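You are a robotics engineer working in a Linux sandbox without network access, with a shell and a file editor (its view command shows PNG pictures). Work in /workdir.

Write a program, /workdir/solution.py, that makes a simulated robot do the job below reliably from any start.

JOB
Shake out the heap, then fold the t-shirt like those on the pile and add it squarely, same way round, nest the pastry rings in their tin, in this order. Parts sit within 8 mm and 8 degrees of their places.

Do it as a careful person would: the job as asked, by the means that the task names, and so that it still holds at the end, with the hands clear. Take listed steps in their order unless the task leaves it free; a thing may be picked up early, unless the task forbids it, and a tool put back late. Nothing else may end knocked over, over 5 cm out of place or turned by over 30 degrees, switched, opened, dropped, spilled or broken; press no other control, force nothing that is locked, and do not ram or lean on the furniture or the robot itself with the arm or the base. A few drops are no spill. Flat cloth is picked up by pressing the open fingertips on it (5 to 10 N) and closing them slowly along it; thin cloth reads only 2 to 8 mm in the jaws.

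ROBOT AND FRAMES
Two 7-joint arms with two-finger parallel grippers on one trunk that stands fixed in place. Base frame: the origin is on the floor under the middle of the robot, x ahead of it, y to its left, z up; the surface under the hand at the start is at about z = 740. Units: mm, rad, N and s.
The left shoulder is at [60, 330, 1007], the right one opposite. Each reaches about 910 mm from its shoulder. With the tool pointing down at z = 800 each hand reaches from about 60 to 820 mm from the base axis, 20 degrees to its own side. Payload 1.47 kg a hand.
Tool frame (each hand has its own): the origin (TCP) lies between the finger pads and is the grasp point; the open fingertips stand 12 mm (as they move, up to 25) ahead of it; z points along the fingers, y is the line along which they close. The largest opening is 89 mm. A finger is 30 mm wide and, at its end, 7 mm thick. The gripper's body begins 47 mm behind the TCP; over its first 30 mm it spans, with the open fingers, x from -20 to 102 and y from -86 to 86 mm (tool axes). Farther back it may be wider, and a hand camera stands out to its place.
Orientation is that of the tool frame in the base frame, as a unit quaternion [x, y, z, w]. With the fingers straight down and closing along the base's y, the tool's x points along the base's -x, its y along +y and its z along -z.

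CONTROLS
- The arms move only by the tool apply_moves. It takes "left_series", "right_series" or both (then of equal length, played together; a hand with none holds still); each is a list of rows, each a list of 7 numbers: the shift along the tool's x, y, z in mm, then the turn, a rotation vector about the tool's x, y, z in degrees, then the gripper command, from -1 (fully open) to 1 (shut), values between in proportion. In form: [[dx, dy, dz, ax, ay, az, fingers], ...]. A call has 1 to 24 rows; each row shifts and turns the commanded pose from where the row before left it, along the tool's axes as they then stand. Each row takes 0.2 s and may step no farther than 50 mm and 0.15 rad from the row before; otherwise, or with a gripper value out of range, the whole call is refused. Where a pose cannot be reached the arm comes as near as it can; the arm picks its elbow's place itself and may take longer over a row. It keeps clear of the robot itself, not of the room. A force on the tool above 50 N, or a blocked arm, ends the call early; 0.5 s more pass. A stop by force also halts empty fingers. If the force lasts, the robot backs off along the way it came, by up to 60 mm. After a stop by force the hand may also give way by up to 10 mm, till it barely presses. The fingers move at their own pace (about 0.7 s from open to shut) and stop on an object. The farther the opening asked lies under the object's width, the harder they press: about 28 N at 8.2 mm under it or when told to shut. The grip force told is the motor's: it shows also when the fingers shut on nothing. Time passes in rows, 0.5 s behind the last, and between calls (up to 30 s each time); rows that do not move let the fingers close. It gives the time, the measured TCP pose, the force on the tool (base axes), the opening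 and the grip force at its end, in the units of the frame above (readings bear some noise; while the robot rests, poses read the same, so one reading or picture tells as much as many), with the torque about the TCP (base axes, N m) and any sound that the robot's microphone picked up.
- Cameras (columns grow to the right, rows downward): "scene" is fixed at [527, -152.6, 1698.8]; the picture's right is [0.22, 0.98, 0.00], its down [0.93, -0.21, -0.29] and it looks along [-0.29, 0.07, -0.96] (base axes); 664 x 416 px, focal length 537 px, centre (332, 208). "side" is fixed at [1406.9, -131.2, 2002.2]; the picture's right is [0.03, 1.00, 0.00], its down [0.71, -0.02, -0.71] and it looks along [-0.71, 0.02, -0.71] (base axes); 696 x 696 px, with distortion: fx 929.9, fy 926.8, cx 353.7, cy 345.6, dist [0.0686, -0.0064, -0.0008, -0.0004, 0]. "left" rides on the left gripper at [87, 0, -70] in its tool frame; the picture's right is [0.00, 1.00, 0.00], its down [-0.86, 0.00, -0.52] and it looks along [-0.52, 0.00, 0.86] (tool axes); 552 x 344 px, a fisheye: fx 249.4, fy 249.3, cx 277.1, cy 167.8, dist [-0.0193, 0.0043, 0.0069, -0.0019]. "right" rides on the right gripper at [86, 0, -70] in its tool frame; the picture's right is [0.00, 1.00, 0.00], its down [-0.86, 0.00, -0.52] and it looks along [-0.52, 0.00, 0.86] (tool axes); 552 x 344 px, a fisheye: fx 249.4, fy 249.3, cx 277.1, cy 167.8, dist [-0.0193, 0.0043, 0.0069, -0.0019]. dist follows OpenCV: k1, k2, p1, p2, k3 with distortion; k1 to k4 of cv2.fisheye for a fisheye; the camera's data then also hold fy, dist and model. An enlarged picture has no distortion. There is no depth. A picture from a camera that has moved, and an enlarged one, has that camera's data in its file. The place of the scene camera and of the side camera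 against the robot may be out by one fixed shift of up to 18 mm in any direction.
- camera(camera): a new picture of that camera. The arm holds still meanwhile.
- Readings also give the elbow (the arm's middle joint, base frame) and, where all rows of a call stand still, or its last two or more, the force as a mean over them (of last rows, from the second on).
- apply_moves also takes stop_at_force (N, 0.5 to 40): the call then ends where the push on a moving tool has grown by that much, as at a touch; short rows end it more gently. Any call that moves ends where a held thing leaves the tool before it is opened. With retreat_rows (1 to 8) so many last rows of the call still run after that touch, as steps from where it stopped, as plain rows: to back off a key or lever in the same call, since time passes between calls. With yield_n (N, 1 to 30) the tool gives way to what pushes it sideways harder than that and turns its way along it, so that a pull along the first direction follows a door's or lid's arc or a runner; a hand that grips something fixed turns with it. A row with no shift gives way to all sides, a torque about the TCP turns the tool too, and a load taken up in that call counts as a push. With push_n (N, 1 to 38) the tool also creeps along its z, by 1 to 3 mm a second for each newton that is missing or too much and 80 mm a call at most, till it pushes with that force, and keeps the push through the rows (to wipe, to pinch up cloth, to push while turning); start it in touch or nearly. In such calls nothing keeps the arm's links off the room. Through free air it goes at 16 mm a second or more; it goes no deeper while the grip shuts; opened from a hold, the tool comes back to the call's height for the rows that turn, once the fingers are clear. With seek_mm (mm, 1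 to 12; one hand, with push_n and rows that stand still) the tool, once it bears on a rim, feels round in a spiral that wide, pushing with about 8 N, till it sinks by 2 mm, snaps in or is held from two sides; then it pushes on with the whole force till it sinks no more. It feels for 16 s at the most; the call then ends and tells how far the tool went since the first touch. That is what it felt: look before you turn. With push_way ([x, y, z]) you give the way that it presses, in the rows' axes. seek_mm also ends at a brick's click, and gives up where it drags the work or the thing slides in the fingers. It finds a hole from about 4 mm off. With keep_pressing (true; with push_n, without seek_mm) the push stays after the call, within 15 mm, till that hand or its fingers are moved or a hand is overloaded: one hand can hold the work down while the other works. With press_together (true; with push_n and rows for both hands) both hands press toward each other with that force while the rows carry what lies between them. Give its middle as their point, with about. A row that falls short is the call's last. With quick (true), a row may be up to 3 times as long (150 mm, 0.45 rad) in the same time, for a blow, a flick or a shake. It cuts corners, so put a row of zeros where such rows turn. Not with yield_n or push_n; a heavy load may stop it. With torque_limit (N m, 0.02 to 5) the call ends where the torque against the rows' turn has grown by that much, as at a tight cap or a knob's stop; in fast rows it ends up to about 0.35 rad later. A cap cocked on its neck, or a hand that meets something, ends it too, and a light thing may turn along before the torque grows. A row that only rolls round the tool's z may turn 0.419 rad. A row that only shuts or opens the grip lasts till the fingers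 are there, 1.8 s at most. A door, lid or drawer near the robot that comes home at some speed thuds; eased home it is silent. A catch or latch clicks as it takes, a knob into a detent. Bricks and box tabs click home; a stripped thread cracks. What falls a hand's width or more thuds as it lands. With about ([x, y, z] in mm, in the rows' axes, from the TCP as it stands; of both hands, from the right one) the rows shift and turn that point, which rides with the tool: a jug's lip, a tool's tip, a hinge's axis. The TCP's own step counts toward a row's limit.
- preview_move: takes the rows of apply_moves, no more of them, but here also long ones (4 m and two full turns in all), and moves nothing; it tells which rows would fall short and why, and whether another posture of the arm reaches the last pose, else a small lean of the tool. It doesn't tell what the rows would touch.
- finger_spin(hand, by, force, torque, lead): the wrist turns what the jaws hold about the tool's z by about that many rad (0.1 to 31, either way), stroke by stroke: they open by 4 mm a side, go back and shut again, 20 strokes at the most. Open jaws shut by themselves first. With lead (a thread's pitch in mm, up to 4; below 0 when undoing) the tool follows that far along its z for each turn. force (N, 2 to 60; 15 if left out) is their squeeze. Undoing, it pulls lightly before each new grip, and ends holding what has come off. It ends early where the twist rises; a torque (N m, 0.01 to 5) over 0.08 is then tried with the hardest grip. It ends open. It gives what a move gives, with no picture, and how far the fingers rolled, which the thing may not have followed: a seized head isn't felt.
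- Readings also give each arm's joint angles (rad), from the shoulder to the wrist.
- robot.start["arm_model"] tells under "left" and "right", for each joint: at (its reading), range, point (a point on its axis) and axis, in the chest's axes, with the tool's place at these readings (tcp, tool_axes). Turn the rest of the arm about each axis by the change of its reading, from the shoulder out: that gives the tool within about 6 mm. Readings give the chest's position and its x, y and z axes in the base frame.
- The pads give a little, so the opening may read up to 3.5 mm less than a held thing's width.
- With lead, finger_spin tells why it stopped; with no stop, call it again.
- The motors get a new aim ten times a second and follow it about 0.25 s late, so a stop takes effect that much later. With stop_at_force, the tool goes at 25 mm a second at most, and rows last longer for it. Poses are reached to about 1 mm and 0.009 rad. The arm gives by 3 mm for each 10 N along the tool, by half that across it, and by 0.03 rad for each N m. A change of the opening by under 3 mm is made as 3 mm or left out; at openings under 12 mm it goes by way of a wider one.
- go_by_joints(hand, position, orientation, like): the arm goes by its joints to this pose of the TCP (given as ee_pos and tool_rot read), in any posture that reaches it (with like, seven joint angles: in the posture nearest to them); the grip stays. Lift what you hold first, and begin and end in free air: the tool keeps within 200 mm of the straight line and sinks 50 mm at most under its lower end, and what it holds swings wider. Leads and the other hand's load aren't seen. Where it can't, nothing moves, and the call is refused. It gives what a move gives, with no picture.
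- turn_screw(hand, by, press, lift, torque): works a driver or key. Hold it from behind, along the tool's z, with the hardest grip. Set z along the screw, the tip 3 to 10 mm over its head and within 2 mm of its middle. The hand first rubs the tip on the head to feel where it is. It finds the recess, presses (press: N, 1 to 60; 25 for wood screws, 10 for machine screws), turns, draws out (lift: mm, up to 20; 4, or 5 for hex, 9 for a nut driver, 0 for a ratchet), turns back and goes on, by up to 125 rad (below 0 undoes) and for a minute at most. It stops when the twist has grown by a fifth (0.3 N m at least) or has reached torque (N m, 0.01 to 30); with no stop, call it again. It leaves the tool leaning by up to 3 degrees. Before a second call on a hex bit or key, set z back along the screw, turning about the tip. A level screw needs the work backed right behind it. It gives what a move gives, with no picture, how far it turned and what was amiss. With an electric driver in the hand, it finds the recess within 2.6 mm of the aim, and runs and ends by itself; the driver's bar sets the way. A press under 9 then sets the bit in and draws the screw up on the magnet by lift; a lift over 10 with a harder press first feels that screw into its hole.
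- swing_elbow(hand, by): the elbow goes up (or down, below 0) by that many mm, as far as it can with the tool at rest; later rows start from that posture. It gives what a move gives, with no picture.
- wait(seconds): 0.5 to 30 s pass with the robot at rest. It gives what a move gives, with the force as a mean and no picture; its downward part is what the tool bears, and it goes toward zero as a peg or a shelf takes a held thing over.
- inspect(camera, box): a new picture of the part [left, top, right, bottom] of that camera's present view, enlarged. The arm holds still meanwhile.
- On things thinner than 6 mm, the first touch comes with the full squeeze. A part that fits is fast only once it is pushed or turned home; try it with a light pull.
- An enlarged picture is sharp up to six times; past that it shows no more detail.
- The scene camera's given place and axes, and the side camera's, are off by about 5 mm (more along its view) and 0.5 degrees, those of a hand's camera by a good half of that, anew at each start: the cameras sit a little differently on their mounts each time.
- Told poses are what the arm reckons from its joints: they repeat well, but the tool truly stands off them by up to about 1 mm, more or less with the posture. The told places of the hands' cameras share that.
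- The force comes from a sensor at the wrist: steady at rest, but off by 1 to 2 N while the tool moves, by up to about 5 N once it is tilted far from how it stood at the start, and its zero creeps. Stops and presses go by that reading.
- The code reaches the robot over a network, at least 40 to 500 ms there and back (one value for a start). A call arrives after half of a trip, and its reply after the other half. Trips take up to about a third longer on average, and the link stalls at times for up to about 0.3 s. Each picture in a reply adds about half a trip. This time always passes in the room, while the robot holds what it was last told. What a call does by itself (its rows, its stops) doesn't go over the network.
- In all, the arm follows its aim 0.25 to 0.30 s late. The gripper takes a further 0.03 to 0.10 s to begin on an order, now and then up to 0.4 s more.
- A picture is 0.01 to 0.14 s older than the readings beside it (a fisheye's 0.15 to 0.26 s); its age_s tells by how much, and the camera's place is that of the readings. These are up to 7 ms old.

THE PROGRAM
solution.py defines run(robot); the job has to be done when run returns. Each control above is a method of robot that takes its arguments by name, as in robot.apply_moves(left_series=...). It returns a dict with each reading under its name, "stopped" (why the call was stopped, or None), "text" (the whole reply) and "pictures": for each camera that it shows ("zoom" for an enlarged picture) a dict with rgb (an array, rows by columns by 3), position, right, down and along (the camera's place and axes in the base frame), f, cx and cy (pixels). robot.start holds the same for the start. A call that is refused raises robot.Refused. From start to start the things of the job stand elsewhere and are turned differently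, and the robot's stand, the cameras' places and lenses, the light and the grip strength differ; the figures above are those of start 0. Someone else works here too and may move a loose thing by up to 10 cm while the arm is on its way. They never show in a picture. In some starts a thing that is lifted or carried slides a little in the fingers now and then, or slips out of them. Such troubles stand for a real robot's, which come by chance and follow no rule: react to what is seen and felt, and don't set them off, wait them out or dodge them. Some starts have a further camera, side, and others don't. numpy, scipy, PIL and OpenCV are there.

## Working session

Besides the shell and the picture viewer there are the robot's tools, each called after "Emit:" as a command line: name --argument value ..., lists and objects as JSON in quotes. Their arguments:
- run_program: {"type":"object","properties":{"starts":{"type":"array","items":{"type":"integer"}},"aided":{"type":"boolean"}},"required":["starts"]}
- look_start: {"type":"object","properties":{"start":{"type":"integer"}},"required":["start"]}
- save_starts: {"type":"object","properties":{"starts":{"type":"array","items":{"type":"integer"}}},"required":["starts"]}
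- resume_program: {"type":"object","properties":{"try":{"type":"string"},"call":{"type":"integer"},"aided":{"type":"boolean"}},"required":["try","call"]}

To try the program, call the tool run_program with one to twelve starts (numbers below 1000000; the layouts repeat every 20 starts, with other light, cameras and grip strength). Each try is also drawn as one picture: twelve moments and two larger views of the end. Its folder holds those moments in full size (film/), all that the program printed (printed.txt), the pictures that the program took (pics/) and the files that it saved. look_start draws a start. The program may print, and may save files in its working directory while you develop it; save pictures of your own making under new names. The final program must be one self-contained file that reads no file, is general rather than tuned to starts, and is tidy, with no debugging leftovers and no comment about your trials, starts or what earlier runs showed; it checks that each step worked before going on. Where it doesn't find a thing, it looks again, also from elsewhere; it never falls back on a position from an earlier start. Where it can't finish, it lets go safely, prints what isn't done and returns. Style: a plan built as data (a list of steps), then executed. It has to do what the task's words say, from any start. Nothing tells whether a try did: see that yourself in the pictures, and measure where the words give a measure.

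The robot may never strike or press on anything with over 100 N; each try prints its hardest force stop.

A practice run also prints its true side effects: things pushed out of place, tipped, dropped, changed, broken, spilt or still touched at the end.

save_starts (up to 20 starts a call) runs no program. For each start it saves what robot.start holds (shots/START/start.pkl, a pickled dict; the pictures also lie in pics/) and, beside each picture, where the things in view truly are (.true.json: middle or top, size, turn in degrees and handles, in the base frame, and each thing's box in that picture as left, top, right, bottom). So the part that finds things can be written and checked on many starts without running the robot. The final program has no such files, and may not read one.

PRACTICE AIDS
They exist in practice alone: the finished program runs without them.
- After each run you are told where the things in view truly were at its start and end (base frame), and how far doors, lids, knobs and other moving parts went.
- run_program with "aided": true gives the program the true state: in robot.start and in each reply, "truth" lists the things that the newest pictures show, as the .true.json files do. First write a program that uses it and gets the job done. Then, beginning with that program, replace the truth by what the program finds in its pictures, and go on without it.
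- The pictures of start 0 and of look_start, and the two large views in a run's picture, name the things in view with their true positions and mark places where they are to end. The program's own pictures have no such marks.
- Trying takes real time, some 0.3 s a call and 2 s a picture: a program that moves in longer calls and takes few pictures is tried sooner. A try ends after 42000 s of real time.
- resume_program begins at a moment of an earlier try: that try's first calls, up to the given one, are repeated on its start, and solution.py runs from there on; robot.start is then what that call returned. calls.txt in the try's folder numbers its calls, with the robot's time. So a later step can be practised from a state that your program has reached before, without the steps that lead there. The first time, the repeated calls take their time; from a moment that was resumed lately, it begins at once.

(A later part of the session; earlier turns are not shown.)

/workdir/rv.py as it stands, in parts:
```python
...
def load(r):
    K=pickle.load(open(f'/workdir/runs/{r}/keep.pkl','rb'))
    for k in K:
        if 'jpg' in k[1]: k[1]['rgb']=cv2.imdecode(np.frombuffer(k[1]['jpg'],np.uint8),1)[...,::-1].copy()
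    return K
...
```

```bash
cd /workdir; cat src/d_rings.py src/z_plan.py
```

```text
def finger_reach(gap):
    """How far the fingertips stand ahead of the TCP."""
    return TIP - 12 * (gap / FULL_GAP) ** 2.5


def hover(job, goal):
    """Brings the left hand over the rings to a pose just above them."""
    arms = job.arms
    if arms.askew(LEFT):
        job.go({LEFT: to(at(arms.place(LEFT), 930))}, step=BRISK)
        arms.take_posture(LEFT, np.r_[at(goal, 930), goal[3:]])
    level = np.clip(arms.place(LEFT)[2], max(goal[2], 830), 870)
    job.go({LEFT: np.r_[at(goal, level), goal[3:]]}, {LEFT: goal}, step=BRISK)


def close_picture(job):
    return job.arms.call('inspect', camera=LEFT, box=[137, 20, 417, 300])['pictures']['zoom']


def locate(job, rim, xy, spin):
    """Where a rim lies that is expected at xy, seen from just above it; None if it is not there."""
    hover(job, to(at(xy, rim.top + 58), spin, (0, 0), rim.diameter + 16))
    edges = Edges(close_picture(job), xy, rim.top + job.depth_error, rim.diameter / 2 + 16, .25)
    found, score = edges.rim(rim)
    if score > .5 if rim is TIN else score > .66 and not edges.is_blue(found, rim):
        return found - job.side_error @ axes(spin)


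def find_rings(job):
    """Finds the tin and, largest first, the rings that stand outside it."""
    job.go({RIGHT: PARKED[RIGHT]}, step=FAST)
    wanted, job.rings, job.overviews, job.tin, job.socket = RINGS[len(job.nested):], {}, [], None, None
    for xy, height in (((380, 40), 460), ((410, -110), 460), ((340, 110), 400)):
        lift = {LEFT: to(at(job.arms.place(LEFT), max(job.arms.place(LEFT)[2], 900)))}
        job.overviews.append(job.picture_from(LEFT, viewpoint(xy, height, outward(LEFT, xy)), [lift]))
        edges = Edges(job.overviews[-1], (400., -30.), RINGS[0].top, 300, 1.)
        if job.tin is None:
            place, score = edges.tin()
            if score < .45:
                continue
            job.tin = place
        for ring in (ring for ring in wanted if ring not in job.rings):
            place, score = edges.rim(ring, bare_table(job, edges))
            if score > .62 and length(place - job.mistaken.get(ring, np.inf)) > 15:
                job.rings[ring] = place
        if len(job.rings) == len(wanted):
            break
    if job.tin is None:
        raise Stopped('the tin is not to be seen')


def obstacles(job):
    """The tin, the standing rings and the near end of the pile, each as a middle and a radius."""
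    corners = job.pile.corners(job.pile_size - 40)
    return ([(place, rim.diameter / 2) for rim, place in [(TIN, job.tin), *job.rings.items()]]
            + [(place, 20.) for a, b in ((0, 2), (2, 3), (3, 1)) for place in np.linspace(corners[a], corners[b], 7)])


def bare_table(job, edges):
    return (edges.xy[..., 0] > AREA_X[0] + 6) & ~np.any([edges.within(radius + 9, place) for place, radius in obstacles(job)], 0)


def room(job, places, but=None):
    return min(np.linalg.norm(places - place, axis=-1).min() - radius for place, radius in obstacles(job) if place is not but)


def gauge_camera(job):
    """Looks at one ring from opposite sides: its size and its two places tell how the camera sits on the hand."""
    if job.side_error is not None:
        return
    if not job.rings:
        raise Stopped('no ring is to be seen')
    (ring, xy), pictures = max(job.rings.items(), key=lambda item: item[0].diameter), []
    spins = outward(LEFT, xy) + np.array([-90., 90.])
    for spin in spins:
        hover(job, to(at(xy, ring.top + 58), spin, (0, 0), ring.diameter + 16))
        pictures.append(close_picture(job))
    fits = {depth: [Edges(picture, xy, ring.top + depth, 50, .25).rim(ring) for picture in pictures] for depth in np.arange(-15., 12., 1.5)}
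    depth = max(fits, key=lambda depth: sum(score for _, score in fits[depth]))
    (first, _), (second, _) = fits[depth]
    if min(score for _, score in fits[depth]) < .66 or length(first - second) > 24:
        raise Stopped('the ring does not show from both sides')
    job.depth_error, job.side_error = depth, axes(spins[0]) @ (first - second) / 2


def holds_ring(job, ring):
    return -4.5 < job.arms.opening(LEFT) - ring.diameter < 3


def lower(job, goal, pace, *first):
    """Goes down gently. Tells whether the way was free."""
    return job.arms.move(*first, {LEFT: goal, 'step': pace}, stop_at_force=3)


def open_and_lift(job, by=6):
    place = job.arms.place(LEFT)
    job.go({LEFT: to(gap=min(job.arms.opening(LEFT) + by, FULL_GAP))}, {LEFT: to(), 'rows': 2},
           {LEFT: to(at(place, max(place[2] + 10, 835)))})


def set_aside(job, lean):
    """Sets what the left hand holds down on a free part of the table, the fingers leaning by so much."""
    spot, spin = max(np.array([(330., -240.), (410., -240.)]), key=lambda xy: min(room(job, xy), 95)), -125.
    job.go({LEFT: to(job.arms.place(LEFT) + 60 * UP)}, {LEFT: fingertips(at(spot, 830), spin, lean * unit(spin))})
    lower(job, fingertips(at(spot, TABLE + 12), spin, lean * unit(spin)), 4.)
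    open_and_lift(job, 22)


def find_lying(job, ring):
    """The middle and the axis of a ring that lies on its side, or None."""
    def fit(picture, xy, reach, step):
        edges = Edges(picture, xy, TABLE + ring.diameter / 2, reach + 40, 1.)
        return edges.lying(ring, step, bare_table(job, edges) & edges.within(reach, xy))
    tiles = [(x, y) for x in range(260, 560, 90) for y in range(-210, 190, 90)]
    afar = max((fit(picture, xy, 64, 15) for picture in job.overviews[:2] for xy in tiles), key=score_of)
    if score_of(afar) > .33:
        spin = wrap(afar[2], outward(LEFT, afar[0]), 180)
        close = fit(job.picture_from(LEFT, viewpoint(afar[0] + 70 * unit(spin), 270, spin)), afar[0], 24, 4)
        xy, score, axis = max(afar, close, key=score_of)
        if score > .45:
            return xy - job.side_error @ axes(spin), axis


def find_leaning(job, ring):
    """The middle and the direction of tilt of a ring that has come down on the tin or against it."""
    spin = outward(LEFT, job.tin)
    edges = Edges(job.picture_from(LEFT, viewpoint(job.tin, 300, spin)), job.tin, TABLE + 42, 120, .7)
    others = np.any([edges.within(other.diameter / 2, place) for other, place in job.rings.items()], 0)
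    xy, _, axis = edges.tilted(ring, edges.within(85, job.tin) & ~others)
    return xy - job.side_error @ axes(spin), axis


def recover(job, ring, socket):
    """Stands up a ring that lies on its side or leans on the tin."""
    lying = find_lying(job, ring)
    xy, axis = lying or find_leaning(job, ring)
    spin = wrap(axis, outward(LEFT, xy), 180)
    if lying:
        tips, lean = at(xy, TABLE + max(ring.diameter / 2 - 5, 7.5)), -8 * unit(spin)
    else:
        tips, lean = at(xy, 4 + (socket.top if length(xy - job.tin) < 46 else TIN.top)), (0, 0)
    sides = xy + np.outer((1, -1), unit(spin + 90)) * ring.diameter / 2
    gap = min(ring.diameter + np.clip(2 * (room(job, sides) - 12), 20, 40), FULL_GAP)
    job.mistaken.clear()
    hover(job, fingertips(at(tips, 825), spin, lean, gap))
    if lower(job, fingertips(tips, spin, lean), 4.) or job.tip(LEFT)[2] < tips[2] + 5:
        job.go({LEFT: to(gap=11)}, {LEFT: to(), 'rows': 2})
        if job.arms.opening(LEFT) > 15:
            return set_aside(job, 62. if lying else 0.)
    open_and_lift(job)


def take_ring(job, ring):
    """Grips a standing ring by its top, the fingers turned away from its neighbours. Returns where it stood."""
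    xy = job.rings[ring]
    fingers = np.array([(along, side * (ring.diameter / 2 + 16)) for along in (-15, 0, 15) for side in (1, -1)])
    spin = max(outward(LEFT, xy) + np.arange(-90., 91., 10.),
               key=lambda spin: min(room(job, xy + fingers @ axes(spin), xy), 18) - abs(spin - outward(LEFT, xy)) / 40)
    xy = locate(job, ring, xy, spin)
    if xy is None:
        job.mistaken[ring] = job.rings[ring]
        raise Stopped('no ring stands where it was seen')
    grip = at(xy, ring.top - RING_GRIP + finger_reach(ring.diameter))
    if lower(job, to(grip), 5., {LEFT: to(grip + 22 * UP), 'step': 5.}):
        job.go({LEFT: to(grip, gap=ring.diameter - 9)}, {LEFT: to()})
        if holds_ring(job, ring):
            return xy
    open_and_lift(job)
    raise Stopped('the fingers did not get hold of the ring')


def insert(job, ring, socket, aim, foot):
    """Lowers the held ring, whose foot is `foot` under the TCP, into the socket. On a rim it lifts and tries beside."""
    arms, entry = job.arms, socket.top + foot
    home = max(TIN_FLOOR + 1 + foot, socket.top + 4.5 + finger_reach(ring.diameter))
    for shift in [np.zeros(2)] + [2.2 * unit(turn) for turn in (0, 180, 90, 270)] + [3.8 * unit(turn) for turn in range(0, 360, 45)]:
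        xy, above = aim + shift @ axes(arms.pose[LEFT][3]), arms.place(LEFT)[2]
        if shift.any():
            above = max(above, entry) + 4
            job.go({LEFT: to(at(arms.place(LEFT), above))}, {LEFT: to(at(xy, above))})
        if not holds_ring(job, ring):
            raise Stopped('the ring slipped out')
        if lower(job, to(at(xy, home)), 2., {LEFT: to(at(xy, min(above, entry + 6))), 'step': 5.}):
            return
        if arms.place(LEFT)[2] < entry - 9:
            return job.go({LEFT: to(arms.place(LEFT) + 2.5 * UP)})
    raise Stopped('the ring does not go in')


def carry_to_tin(job, ring, socket):
    arms, spin = job.arms, outward(LEFT, job.tin)
    stand = take_ring(job, ring)
    grip, taken_spin = arms.place(LEFT), arms.pose[LEFT][3]
    toward_middle = .7 * (job.tin - job.socket) / max(length(job.tin - job.socket), 3.)
    aim = job.socket + toward_middle - (stand - grip[:2]) @ unit(taken_spin) * unit(spin)
    level = grip[2] + NEST_TOP - TABLE + 9
    try:
        job.go({LEFT: to(at(grip, level))}, {LEFT: to(at(aim, level), spin)}, step=40)
        edges = Edges(close_picture(job), job.tin, TIN.top, 60, 1.)
        if score_of(edges.tin(edges.within(13, job.tin))) < .42:
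            raise Stopped('the tin has moved')
        insert(job, ring, socket, aim, grip[2] - TABLE)
    except Stopped:
        if holds_ring(job, ring):
            job.go({LEFT: to(at(arms.place(LEFT), level))}, {LEFT: to(at(grip, level), taken_spin)}, step=40)
            lower(job, to(grip), 4.)
        raise
    finally:
        open_and_lift(job)


def nest_ring(ring, job):
    """Puts a ring into the tin, or into the ring that went in before it, and looks whether it sits there."""
    if ring in job.nested:
        return
    socket, spin = job.nested[-1]._replace(top=NEST_TOP) if job.nested else TIN, outward(LEFT, job.tin)
    if ring in job.rings:
        if job.socket is None:
            job.socket = locate(job, socket, job.tin, spin)
            if job.socket is None:
                raise Stopped('the tin is no longer where it was')
            job.tin = job.socket
        carry_to_tin(job, ring, socket)
    job.socket = locate(job, ring._replace(top=NEST_TOP), job.tin, spin)
    if job.socket is None:
        if ring not in job.rings:
            recover(job, ring, socket)
        raise Stopped('the ring is not in the tin yet')
    job.nested.append(ring)
    job.rings.pop(ring, None)



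Step = namedtuple('Step', 'name action fallback tries needed', defaults=[None, 1, True])


def build_plan():
    """Each step names the one to go back to if it does not work, how often it may be tried, and whether the rest needs it."""
    shake, again, look = 'shake out the heap', 'take a corner', 'find the tin and the rings'
    return [Step('find the pile', survey),
            Step(shake, shake_heap, shake, 3),
            Step(again, take_a_corner, again, 5),
            Step('take the far corner', take_the_far_corner, again, 5),
            Step('spread the t-shirt', spread_till_the_hem_shows, again, 5),
            Step('lay it flat', lay_flat, again, 4),
            Step('fold its first side', fold_first_side, again, 4),
            Step('fold its second side', fold_second_side, again, 4),
            Step('fold it in half', fold_in_half, again, 3),
            Step('add it to the pile', add_to_pile, again, 3),
            Step('have it lie squarely', check_pile, shake, 3, needed=False),
            Step(look, find_rings, look, 2),
            Step('gauge the camera', gauge_camera, look, 3),
            *(Step(f'nest the {ring.diameter:.0f} mm ring', partial(nest_ring, ring), look, 8) for ring in RINGS)]


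def execute(job, plan):
    """Runs the steps in turn, going back where one of them did not work. Returns what is left undone."""
    names, index, failures, undone = [step.name for step in plan], 0, Counter(), []
    while index < len(plan):
        step = plan[index]
        try:
            step.action(job)
        except (Stopped, job.arms.robot.Refused) as trouble:
            print(f'{step.name}: {trouble}')
            failures[step.name] += 1
            if failures[step.name] < step.tries:
                index = names.index(step.fallback)
                continue
            if step.needed:
                break
            undone.append(step.name)
        index += 1
    return undone + names[index:]


def clear_hands(job):
    """Lays down whatever cloth is still held and takes both hands up and away."""
    holding = [hand for hand in HANDS if job.holds(hand)]
    if holding:
        for z in (1150, 800):
            job.arms.move({hand: to([430, 110 * SIDE[hand] - 330, z], lean=(0, 0)) for hand in holding})
        job.arms.move(*job.letting_go(holding, 50))
    job.park()


def run(robot):
    job = Job(robot)
    undone = execute(job, build_plan())
    clear_hands(job)
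    print('Not done: ' + ', '.join(undone) if undone else 'Done.')
```

```bash
cd /workdir; cat dry.py; cat fake.py; cat devlog.py; cat wrap015.py; cat packet.py half.py rv.py
```

```text
"""offline dry run of sol.py with made-up pictures"""
import sys, numpy as np, cv2, sol
from fake import Fake
from dev import truth
H=np.array([(0,159),(0,-159),(252,-159),(247,-202),(323,-240),(390,-122),(430,-50),(430,50),(390,122),(323,240),(247,202),(252,159)],float)
PR=np.array([(235,-40),(235,40),(320,25),(320,-25)],float)
def put(o,ang,H=H):
    u=sol.unit(ang); v=np.array([-u[1],u[0]]); return np.array(o)+H@np.array([u,v])
def rect(x0,x1,y0,y1): return np.array([[x0,y0],[x0,y1],[x1,y1],[x1,y0]],float)
def dry(S,classA,verbose=True):
    f=Fake(S,None)
    t=[x for x in truth(S) if x['name'].startswith('folded') and x['centre'][2]>760]
    pc,ph=(np.array(t[0]['centre'][:2]),t[0].get('yaw',t[0].get('turn'))+90) if t else (np.array([620,0.]),0)
    flat=[put((240,-328),2)]+([] if classA else [put((240,-328),2,PR)])
    def cut(lo,hi,top=0):
        P=np.array([(0,0),(0,159),(252,159),(247,202),(323,240),(390,122),(404,97),(430,50),(419,0)],float)
        near=np.array([(0,0),(0,83),(404,97),(430,50),(419,0)],float)
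        Q=np.vstack([P if hi>200 else near,near[::-1]*[1,-1]]); Q[:,0]=np.maximum(Q[:,0],top); return Q
    tl=np.array([(240,-150),(240,-585),(330,-600),(340,-527),(575,-527),(575,-209),(340,-209),(330,-140.)])
    seq=[[],[rect(440,540,-380,-280)],[np.array([[460,-490],[310,-260],[377,-230],[480,-350.]])],[np.array([[260,-150],[420,-380],[560,-380],[500,-250.]])],
         [np.array([(240,-150),(240,-585),(540,-440),(480,-300.)])],[tl],flat]
    o=(322,-150)
    if classA: seq+=[[put(o,-84,cut(0,300)),put(o,-84,PR)]]
    seq+=[[put(o,-84,cut(0,300))],[put(o,-84,cut(0,0))],[put(np.array(o)-195*sol.unit(-84),-84,cut(0,0,203))],[],[]]
    it=iter(seq)
    def pic(s,r):
        e=next(it); p=dict(position=np.array([470,-250,1500.]),right=np.array([0,-1.,0]),down=np.array([-1.,0,0]),along=np.array([0,0,-1.]),f=480,cx=276,cy=276)
        im=np.full((552,552,3),180,np.uint8)
        for q,c,z in [(put(pc,ph,rect(-114,114,-94,94)),(160,85,110),782),(put(pc,ph,rect(-100,0,-35,35)),(220,220,220),782)]+[(q,c,744) for q,c in zip(e,[(160,85,110),(220,220,220)])]:
            cv2.fillPoly(im,[sol.project(p,np.c_[q,np.full(len(q),z)]).astype(np.int32)],c)
        p['rgb']=im; return p
    f.pic=pic; f.verbose=verbose
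    plan=sol.build_plan()[:11]; job=sol.Job(f)
    call=job.arms.call
    def c(name,**k):
        r=call(name,**k)
        if verbose: print('  ',f.n,name,len(k.get('left_series',k.get('right_series',[]))),*[np.round(job.arms.place(h)).astype(int).tolist() for h in sol.HANDS],[round(job.arms.opening(h)) for h in sol.HANDS],'push' if 'push_n' in k else '',round(f.t))
        return r
    job.arms.call=c
    print(S,sol.execute(job,plan),f.t,f.n,job.folded)
if __name__=='__main__':
    dry(int(sys.argv[1]),int(sys.argv[2]),len(sys.argv)>3)
"""offline stand-in for the robot: checks row limits and reach only"""
import numpy as np, glob
from scipy.spatial.transform import Rotation as Rot
from dev import start, truth, loadpic
from kin import ik, fk
from coll import clearance
class Fake:
    class Refused(Exception): pass
    def __init__(s,S,pic=None):
        s.start=start(S); s.start['truth']=truth(S); s.d=dict(s.start); s.d.pop('truth'); s.d.pop('pictures'); s.d.update(stopped=None,text=''); s.t=0; s.n=0
        s.q={h:np.array(s.d[h+'_joint angles']) for h in ('left','right')}; s.pic=pic
    def apply_moves(s,left_series=None,right_series=None,quick=False,**k):
        m=3 if quick else 1; n=0; s.n+=1; Q={h:[(s.q[h].copy(),s.d[h+'_opening'])] for h in s.q}
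        if left_series and right_series: assert len(left_series)==len(right_series)
        for h,rows in (('left',left_series),('right',right_series)):
            if not rows: continue
            assert 1<=len(rows)<=24; n=len(rows)
            p=np.array(s.d[h+'_ee_pos']);R=Rot.from_quat(s.d[h+'_tool_rot']); worst=0; j7=0
            for r in rows:
                assert np.linalg.norm(r[:3])<=50*m and np.radians(np.linalg.norm(r[3:6]))<=.15*m and abs(r[6])<=1
                p=p+R.apply(r[:3]);R=R*Rot.from_rotvec(np.radians(r[3:6]))
                q0=s.q[h].copy(); q0[3]=max(q0[3],.6)
                s.q[h],e=ik(h,p,R,q0,w=1); j7=max(j7,abs(s.q[h][6]),abs(s.q[h][4]))
                Q[h].append((s.q[h].copy(),(1-r[6])*44.35))
                if e>worst: worst=e; at=(p.round(),s.q[h].round(2))
            if worst>2 or j7>2.5 or s.q[h][3]>3.05: print('  call',s.n,'reach',h,round(worst),round(j7,2),at)
            s.d[h+'_ee_pos']=p.round(1).tolist();s.d[h+'_tool_rot']=R.as_quat().tolist();s.d[h+'_joint angles']=s.q[h].tolist()
            s.d[h+'_opening']=max(3.,(1-rows[-1][6])*44.35)
        C=[(clearance(*[Q[h][min(i,len(Q[h])-1)][0] for h in Q],*[Q[h][min(i,len(Q[h])-1)][1] for h in Q])[0],i) for i in range(1,n+1)]
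        if min(C)[0][0]<45: print('  call',s.n,'clear',[c[0][0] for c in C],min(C))
        J6=[round(min(q[5] for q,g in Q[h]),2) for h in Q]
        if min(J6)<.2: print('  call',s.n,'J6',J6)
        s.t+=n*.2+.8; s.d['time']=round(s.t,1); return dict(s.d)
    def go_by_joints(s,hand,position,orientation,like):
        s.n+=1; s.q[hand],e=ik(hand,np.array(position),Rot.from_quat(orientation),np.array(like))
        if e>2: print('  reach joints',hand,e)
        s.d[hand+'_ee_pos']=position;s.d[hand+'_tool_rot']=orientation;s.d[hand+'_joint angles']=s.q[hand].tolist(); return dict(s.d)
    def wait(s,seconds): s.n+=1; s.t+=seconds; return dict(s.d)
    def camera(s,camera):
        s.n+=1; s.t+=.5; return {'stopped':None,'text':'','pictures':{camera:s.start['pictures'].get(camera)}}
    def inspect(s,camera,box):
        s.n+=1; s.t+=.5; r={'stopped':None,'text':'','pictures':{}}
        r['pictures']['zoom']=s.pic(s,r); return r
"""development only: a robot wrapper that logs calls and keeps the truth"""
import time, os, json, pickle, numpy as np
_L = None
def log(*a):
    global _L
    if _L is None: _L = open('log.txt', 'w')
    print(*[np.round(x, 1).tolist() if isinstance(x, (np.ndarray, np.floating, float)) else x for x in a], file=_L, flush=True)
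class Spy:
    def __init__(s, robot):
        s.r = robot; s.start = robot.start; s.Refused = robot.Refused; s.n = 0; s.truth = {}; s.t = 0; s.keep(robot.start)
    def keep(s, r):
        for t in r.get('truth') or []:
            k = t['name']
            if k.startswith('folded'): k += ' top' if t['centre'][2] > 760 else ' low'
            s.truth[k] = t
    def __getattr__(s, name):
        f = getattr(s.r, name)
        def g(**k):
            if name == "preview_move": return f(**k)
            t0 = time.time(); s.n += 1
            r = f(**k); s.keep(r); s.t = r.get('time', s.t)
            opts = {a: b for a, b in k.items() if not a.endswith('series') and a not in ('orientation', 'like', 'position')}
            log('#%d %s %.0fs t=%s' % (s.n, name, time.time() - t0, s.t), opts, 'STOP ' + str(r['stopped']) if r['stopped'] else '')
            for h in ('left', 'right'):
                if h + '_series' in k or k.get('hand') == h:
                    log('    ', h, len(k.get(h + '_series', [])), r[h + '_ee_pos'], 'F', r[h + '_wrist_force'], 'open', r[h + '_opening'], 'q', np.array(r[h + '_joint angles']))
            if 'short' in r.get('text', '') or r['stopped']: log('     text:', ' | '.join(l for l in r['text'].split('\n') if not l.startswith(('left_','right_','chest','time')))[:500])
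            if name in ('camera', 'inspect'):
                t = s.truth.get('pink t-shirt')
                if t and r.get('truth'): log('     truth', json.dumps({a: b for a, b in t.items() if a not in ('name', 'box')}).replace('.0,', ',').replace('.0]', ']'))
            return r
        return g
def start_number(): return int(os.getcwd().split('start')[-1])
import sys; sys.path.insert(0,'/workdir')
import devwrap, devlog, sol, numpy as np
def run(robot):
    P=sol.build_plan(); rng=np.random.default_rng(devlog.start_number()); done=set()
    def before(job):
        call=job.arms.call; spy=job.arms.robot
        def c(name,**k):
            rows=k.get('left_series'); o=job.arms.opening('left')
            if name=='apply_moves' and rows and len(k)==1 and len(rows)>=4 and o>15 and job.arms.pose['left'][6]<o-5 and rows[-1][6]==rows[0][6] and rows[0][2]<-10 and spy.tag not in done:
                done.add(spy.tag)
                if rng.random()<.6:
                    n=len(rows)-int(rng.integers(1,min(4,len(rows)-1))); devlog.log('INJECT',n,len(rows))
                    for r in rows[n:]: r[6]=1-2*min(o+7,88)/88.7
            return call(name,**k)
        job.arms.call=c
    devwrap.drive(robot,cap=20,plan=P[:1]+P[11:],before=before)
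"""packet.py out run:idx ... : ortho view of the packet in the true pile frame"""
import sys,cv2,numpy as np,sol,rv
from sol import *
def ortho(pic,fr,z,R=175,cell=.7):
    st=np.arange(-R,R,cell); a,l=np.meshgrid(-st,-st,indexing='ij')
    xy=fr.origin+a[...,None]*fr.ahead+l[...,None]*fr.left
    px=project(pic,np.dstack([xy,np.full(a.shape,z)])).astype(np.float32)
    return cv2.remap(pic['rgb'],px[...,0],px[...,1],cv2.INTER_CUBIC),lambda p:tuple(np.int32((R-np.array(p)[::-1])/cell))
def view(k,z=792,tag=''):
    t=k[2]['folded pink t-shirt top']; fr=Frame(np.array(t['centre'][:2]),t['yaw']+90)
    im,P=ortho(k[1],fr,z)
    cv2.rectangle(im,P((114.5,94.5)),P((-114.5,-94.5)),(0,255,0),1); cv2.line(im,P((150,0)),P((-150,0)),(0,255,0),1)
    s=k[2]['pink t-shirt']
    for c in s.get('own_corners',[]): cv2.circle(im,P(fr.local(np.array(c[:2]))),4,(0,255,255),1)
    cv2.putText(im,tag,(4,24),0,.7,(255,255,0),2)
    return im
if __name__=='__main__':
    ims=[]
    for spec in sys.argv[3:]:
        r,idx=spec.split(':'); K=rv.load(r)
        for i in rv.pick(K,idx): ims.append(view(K[i],tag=f'{r[-2:]}:{i}'))
    cv2.imwrite(sys.argv[1],rv.mont(ims,int(sys.argv[2]),500)[...,::-1])
import sys,re,cv2,numpy as np,sol,rv,packet
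from sol import *
def folded(r):
    L=[l for l in open(f'runs/{r}/log.txt') if l.startswith('  folded Frame')][-1]
    m=re.match(r'  folded Frame\(origin=array\(\[ *([-\d.]+), *([-\d.]+) *\]\), heading=np.float64\(([-\d.]+)',L); return Frame(np.array([float(m[1]),float(m[2])]),float(m[3]))
if __name__=='__main__':
    ims=[]
    for spec in sys.argv[3:]:
        r,idx=spec.split(':'); K=rv.load(r); f=folded(r)
        for i in rv.pick(K,idx):
            im,P=packet.ortho(K[i][1],Frame(f.world(125,0),f.heading),752)
            cv2.rectangle(im,P((114.5,94.5)),P((-114.5,-94.5)),(0,255,0),1); cv2.line(im,P((150,0)),P((-150,0)),(0,255,0),1)
            cv2.putText(im,f'{r[-2:]}:{i}',(4,24),0,.7,(255,255,0),2); ims.append(im)
    cv2.imwrite(sys.argv[1],rv.mont(ims,int(sys.argv[2]),500)[...,::-1])
"""rv.py out cols size run:idx,idx-idx,tag ... : montage of kept pictures"""
import pickle,sys,cv2,numpy as np
def load(r):
    K=pickle.load(open(f'/workdir/runs/{r}/keep.pkl','rb'))
    for k in K:
        if 'jpg' in k[1]: k[1]['rgb']=cv2.imdecode(np.frombuffer(k[1]['jpg'],np.uint8),1)[...,::-1].copy()
    return K
def mont(ims,cols,size):
    def fit(i):
        s=size/max(i.shape[:2]); i=cv2.resize(i,None,fx=s,fy=s,interpolation=cv2.INTER_AREA if s<1 else cv2.INTER_CUBIC); return i[:size,:size]
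    ims=[fit(i) for i in ims]; rows=[]
    for n in range(0,len(ims),cols):
        part=ims[n:n+cols]; row=np.zeros((max(i.shape[0] for i in part),size*cols,3),np.uint8)
        for j,i in enumerate(part): row[:i.shape[0],j*size:j*size+i.shape[1]]=i
        rows.append(row)
    return np.vstack(rows)
def pick(K,idx):
    out=[]
    for i in idx.split(','):
        if i.lstrip('-').isdigit(): out.append(int(i)%len(K))
        elif i[0].isdigit(): a,b=i.split('-'); out+=range(int(a),min(int(b)+1,len(K)))
        else: out+=[n for n,k in enumerate(K) if k[0].startswith(i)]
    return out
if __name__=='__main__':
    ims=[]
    for spec in sys.argv[4:]:
        r,idx=spec.split(':'); K=load(r)
        for i in pick(K,idx):
            k=K[i]; im=k[1]['rgb'].copy(); cv2.putText(im,f'{r.split("start")[1]}:{i} {k[0][:14]}',(4,24),0,.8,(255,255,0),2); ims.append(im)
    cv2.imwrite(sys.argv[1],mont(ims,int(sys.argv[2]),int(sys.argv[3]))[...,::-1])
```

```bash
cd /workdir; ls runs | tail -12; python3 - <<'E'
import rv
for s in (52,54,55,57,58):
    K=rv.load(f'017_start{s}'); print(s,[(i,k[0][:6]) for i,k in enumerate(K) if 'ring' not in k[0] and 'gauge' not in k[0]][-16:])
E
grep -h STEP runs/017_start5[2-8]/log.txt | grep -v -e ring -e gauge | awk '{printf "%s %s | ", substr($2,1,10),$6} /add_to/{print ""}'
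```

```text
016_start50
016_start51
017_start52
017_start53
017_start54
017_start55
017_start56
017_start57
017_start58
017_start59
017_start60
017_start61
52 [(11, 'fold_f'), (12, 'fold_s'), (13, 'fold_i'), (14, 'fold_i'), (15, 'add_to'), (16, 'add_to'), (17, 'add_to'), (18, 'add_to'), (19, 'add_to'), (20, 'add_to'), (21, 'add_to'), (22, 'add_to'), (23, 'add_to'), (24, 'add_to'), (25, 'add_to'), (26, 'add_to')]
54 [(13, 'fold_i'), (14, 'fold_i'), (15, 'fold_i'), (16, 'fold_i'), (17, 'add_to'), (18, 'add_to'), (19, 'add_to'), (20, 'add_to'), (21, 'add_to'), (22, 'add_to'), (23, 'add_to'), (24, 'add_to'), (25, 'add_to'), (26, 'add_to'), (27, 'add_to'), (28, 'add_to')]
55 [(11, 'fold_i'), (12, 'fold_i'), (13, 'fold_i'), (14, 'fold_i'), (15, 'add_to'), (16, 'add_to'), (17, 'add_to'), (18, 'add_to'), (19, 'add_to'), (20, 'add_to'), (21, 'add_to'), (22, 'add_to'), (23, 'add_to'), (24, 'add_to'), (25, 'add_to'), (26, 'add_to')]
57 [(13, 'fold_i'), (14, 'fold_i'), (15, 'fold_i'), (16, 'fold_i'), (17, 'add_to'), (18, 'add_to'), (19, 'add_to'), (20, 'add_to'), (21, 'add_to'), (22, 'add_to'), (23, 'add_to'), (24, 'add_to'), (25, 'add_to'), (26, 'add_to'), (27, 'add_to'), (28, 'add_to')]
58 [(9, 'fold_i'), (10, 'fold_i'), (11, 'fold_i'), (12, 'fold_i'), (13, 'add_to'), (14, 'add_to'), (15, 'add_to'), (16, 'add_to'), (17, 'add_to'), (18, 'add_to'), (19, 'add_to'), (20, 'add_to'), (21, 'add_to'), (22, 'add_to'), (23, 'add_to'), (24, 'add_to')]
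survey 0 | shake_heap 7.9 | take_a_cor 18.5 | take_the_f 29.5 | spread_til 45.3 | take_a_cor 101.0 | take_the_f 101.0 | spread_til 119.0 | lay_flat 135.2 | fold_first 153.3 | fold_secon 192.0 | fold_in_ha 207.7 | add_to_pil 232.6 | 
survey 0 | shake_heap 8.7 | take_a_cor 21.0 | take_the_f 33.5 | spread_til 50.3 | take_a_cor 190.9 | take_the_f 190.9 | spread_til 207.6 | survey 0 | shake_heap 8.2 | take_a_cor 19.5 | take_the_f 31.0 | spread_til 46.4 | lay_flat 143.1 | fold_first 162.5 | fold_secon 203.3 | fold_in_ha 218.1 | add_to_pil 244.7 | 
survey 0 | shake_heap 8.1 | take_a_cor 21.8 | take_the_f 33.3 | spread_til 49.0 | lay_flat 119.8 | fold_first 137.4 | fold_secon 155.8 | fold_in_ha 169.0 | add_to_pil 194.1 | 
survey 0 | shake_heap 8.6 | take_a_cor 20.0 | take_the_f 30.7 | spread_til 45.6 | lay_flat 157.0 | fold_first 175.9 | take_a_cor 180.2 | take_the_f 191.2 | spread_til 207.0 | lay_flat 245.4 | fold_first 266.4 | take_a_cor 288.5 | take_the_f 300.8 | survey 0 | shake_heap 8.2 | take_a_cor 18.8 | take_the_f 30.4 | spread_til 45.7 | take_a_cor 103.9 | take_the_f 103.9 | spread_til 119.6 | lay_flat 134.4 | fold_first 153.4 | fold_secon 194.2 | fold_in_ha 207.9 | add_to_pil 235.2 | 
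survey 0 | shake_heap 8.4 | take_a_cor 19.5 | take_the_f 32.8 | spread_til 48.7 | lay_flat 82.8 | fold_first 102.3 | fold_secon 124.1 | fold_in_ha 138.7 | add_to_pil 166.7 | 
```

```bash
cd /workdir; python3 packet.py viz/p17.png 3 017_start52:26 017_start54:28 017_start55:26 017_start57:28 017_start58:24; python3 rv.py viz/s17.png 4 400 017_start55:9-26
```

```text
(no output)
```

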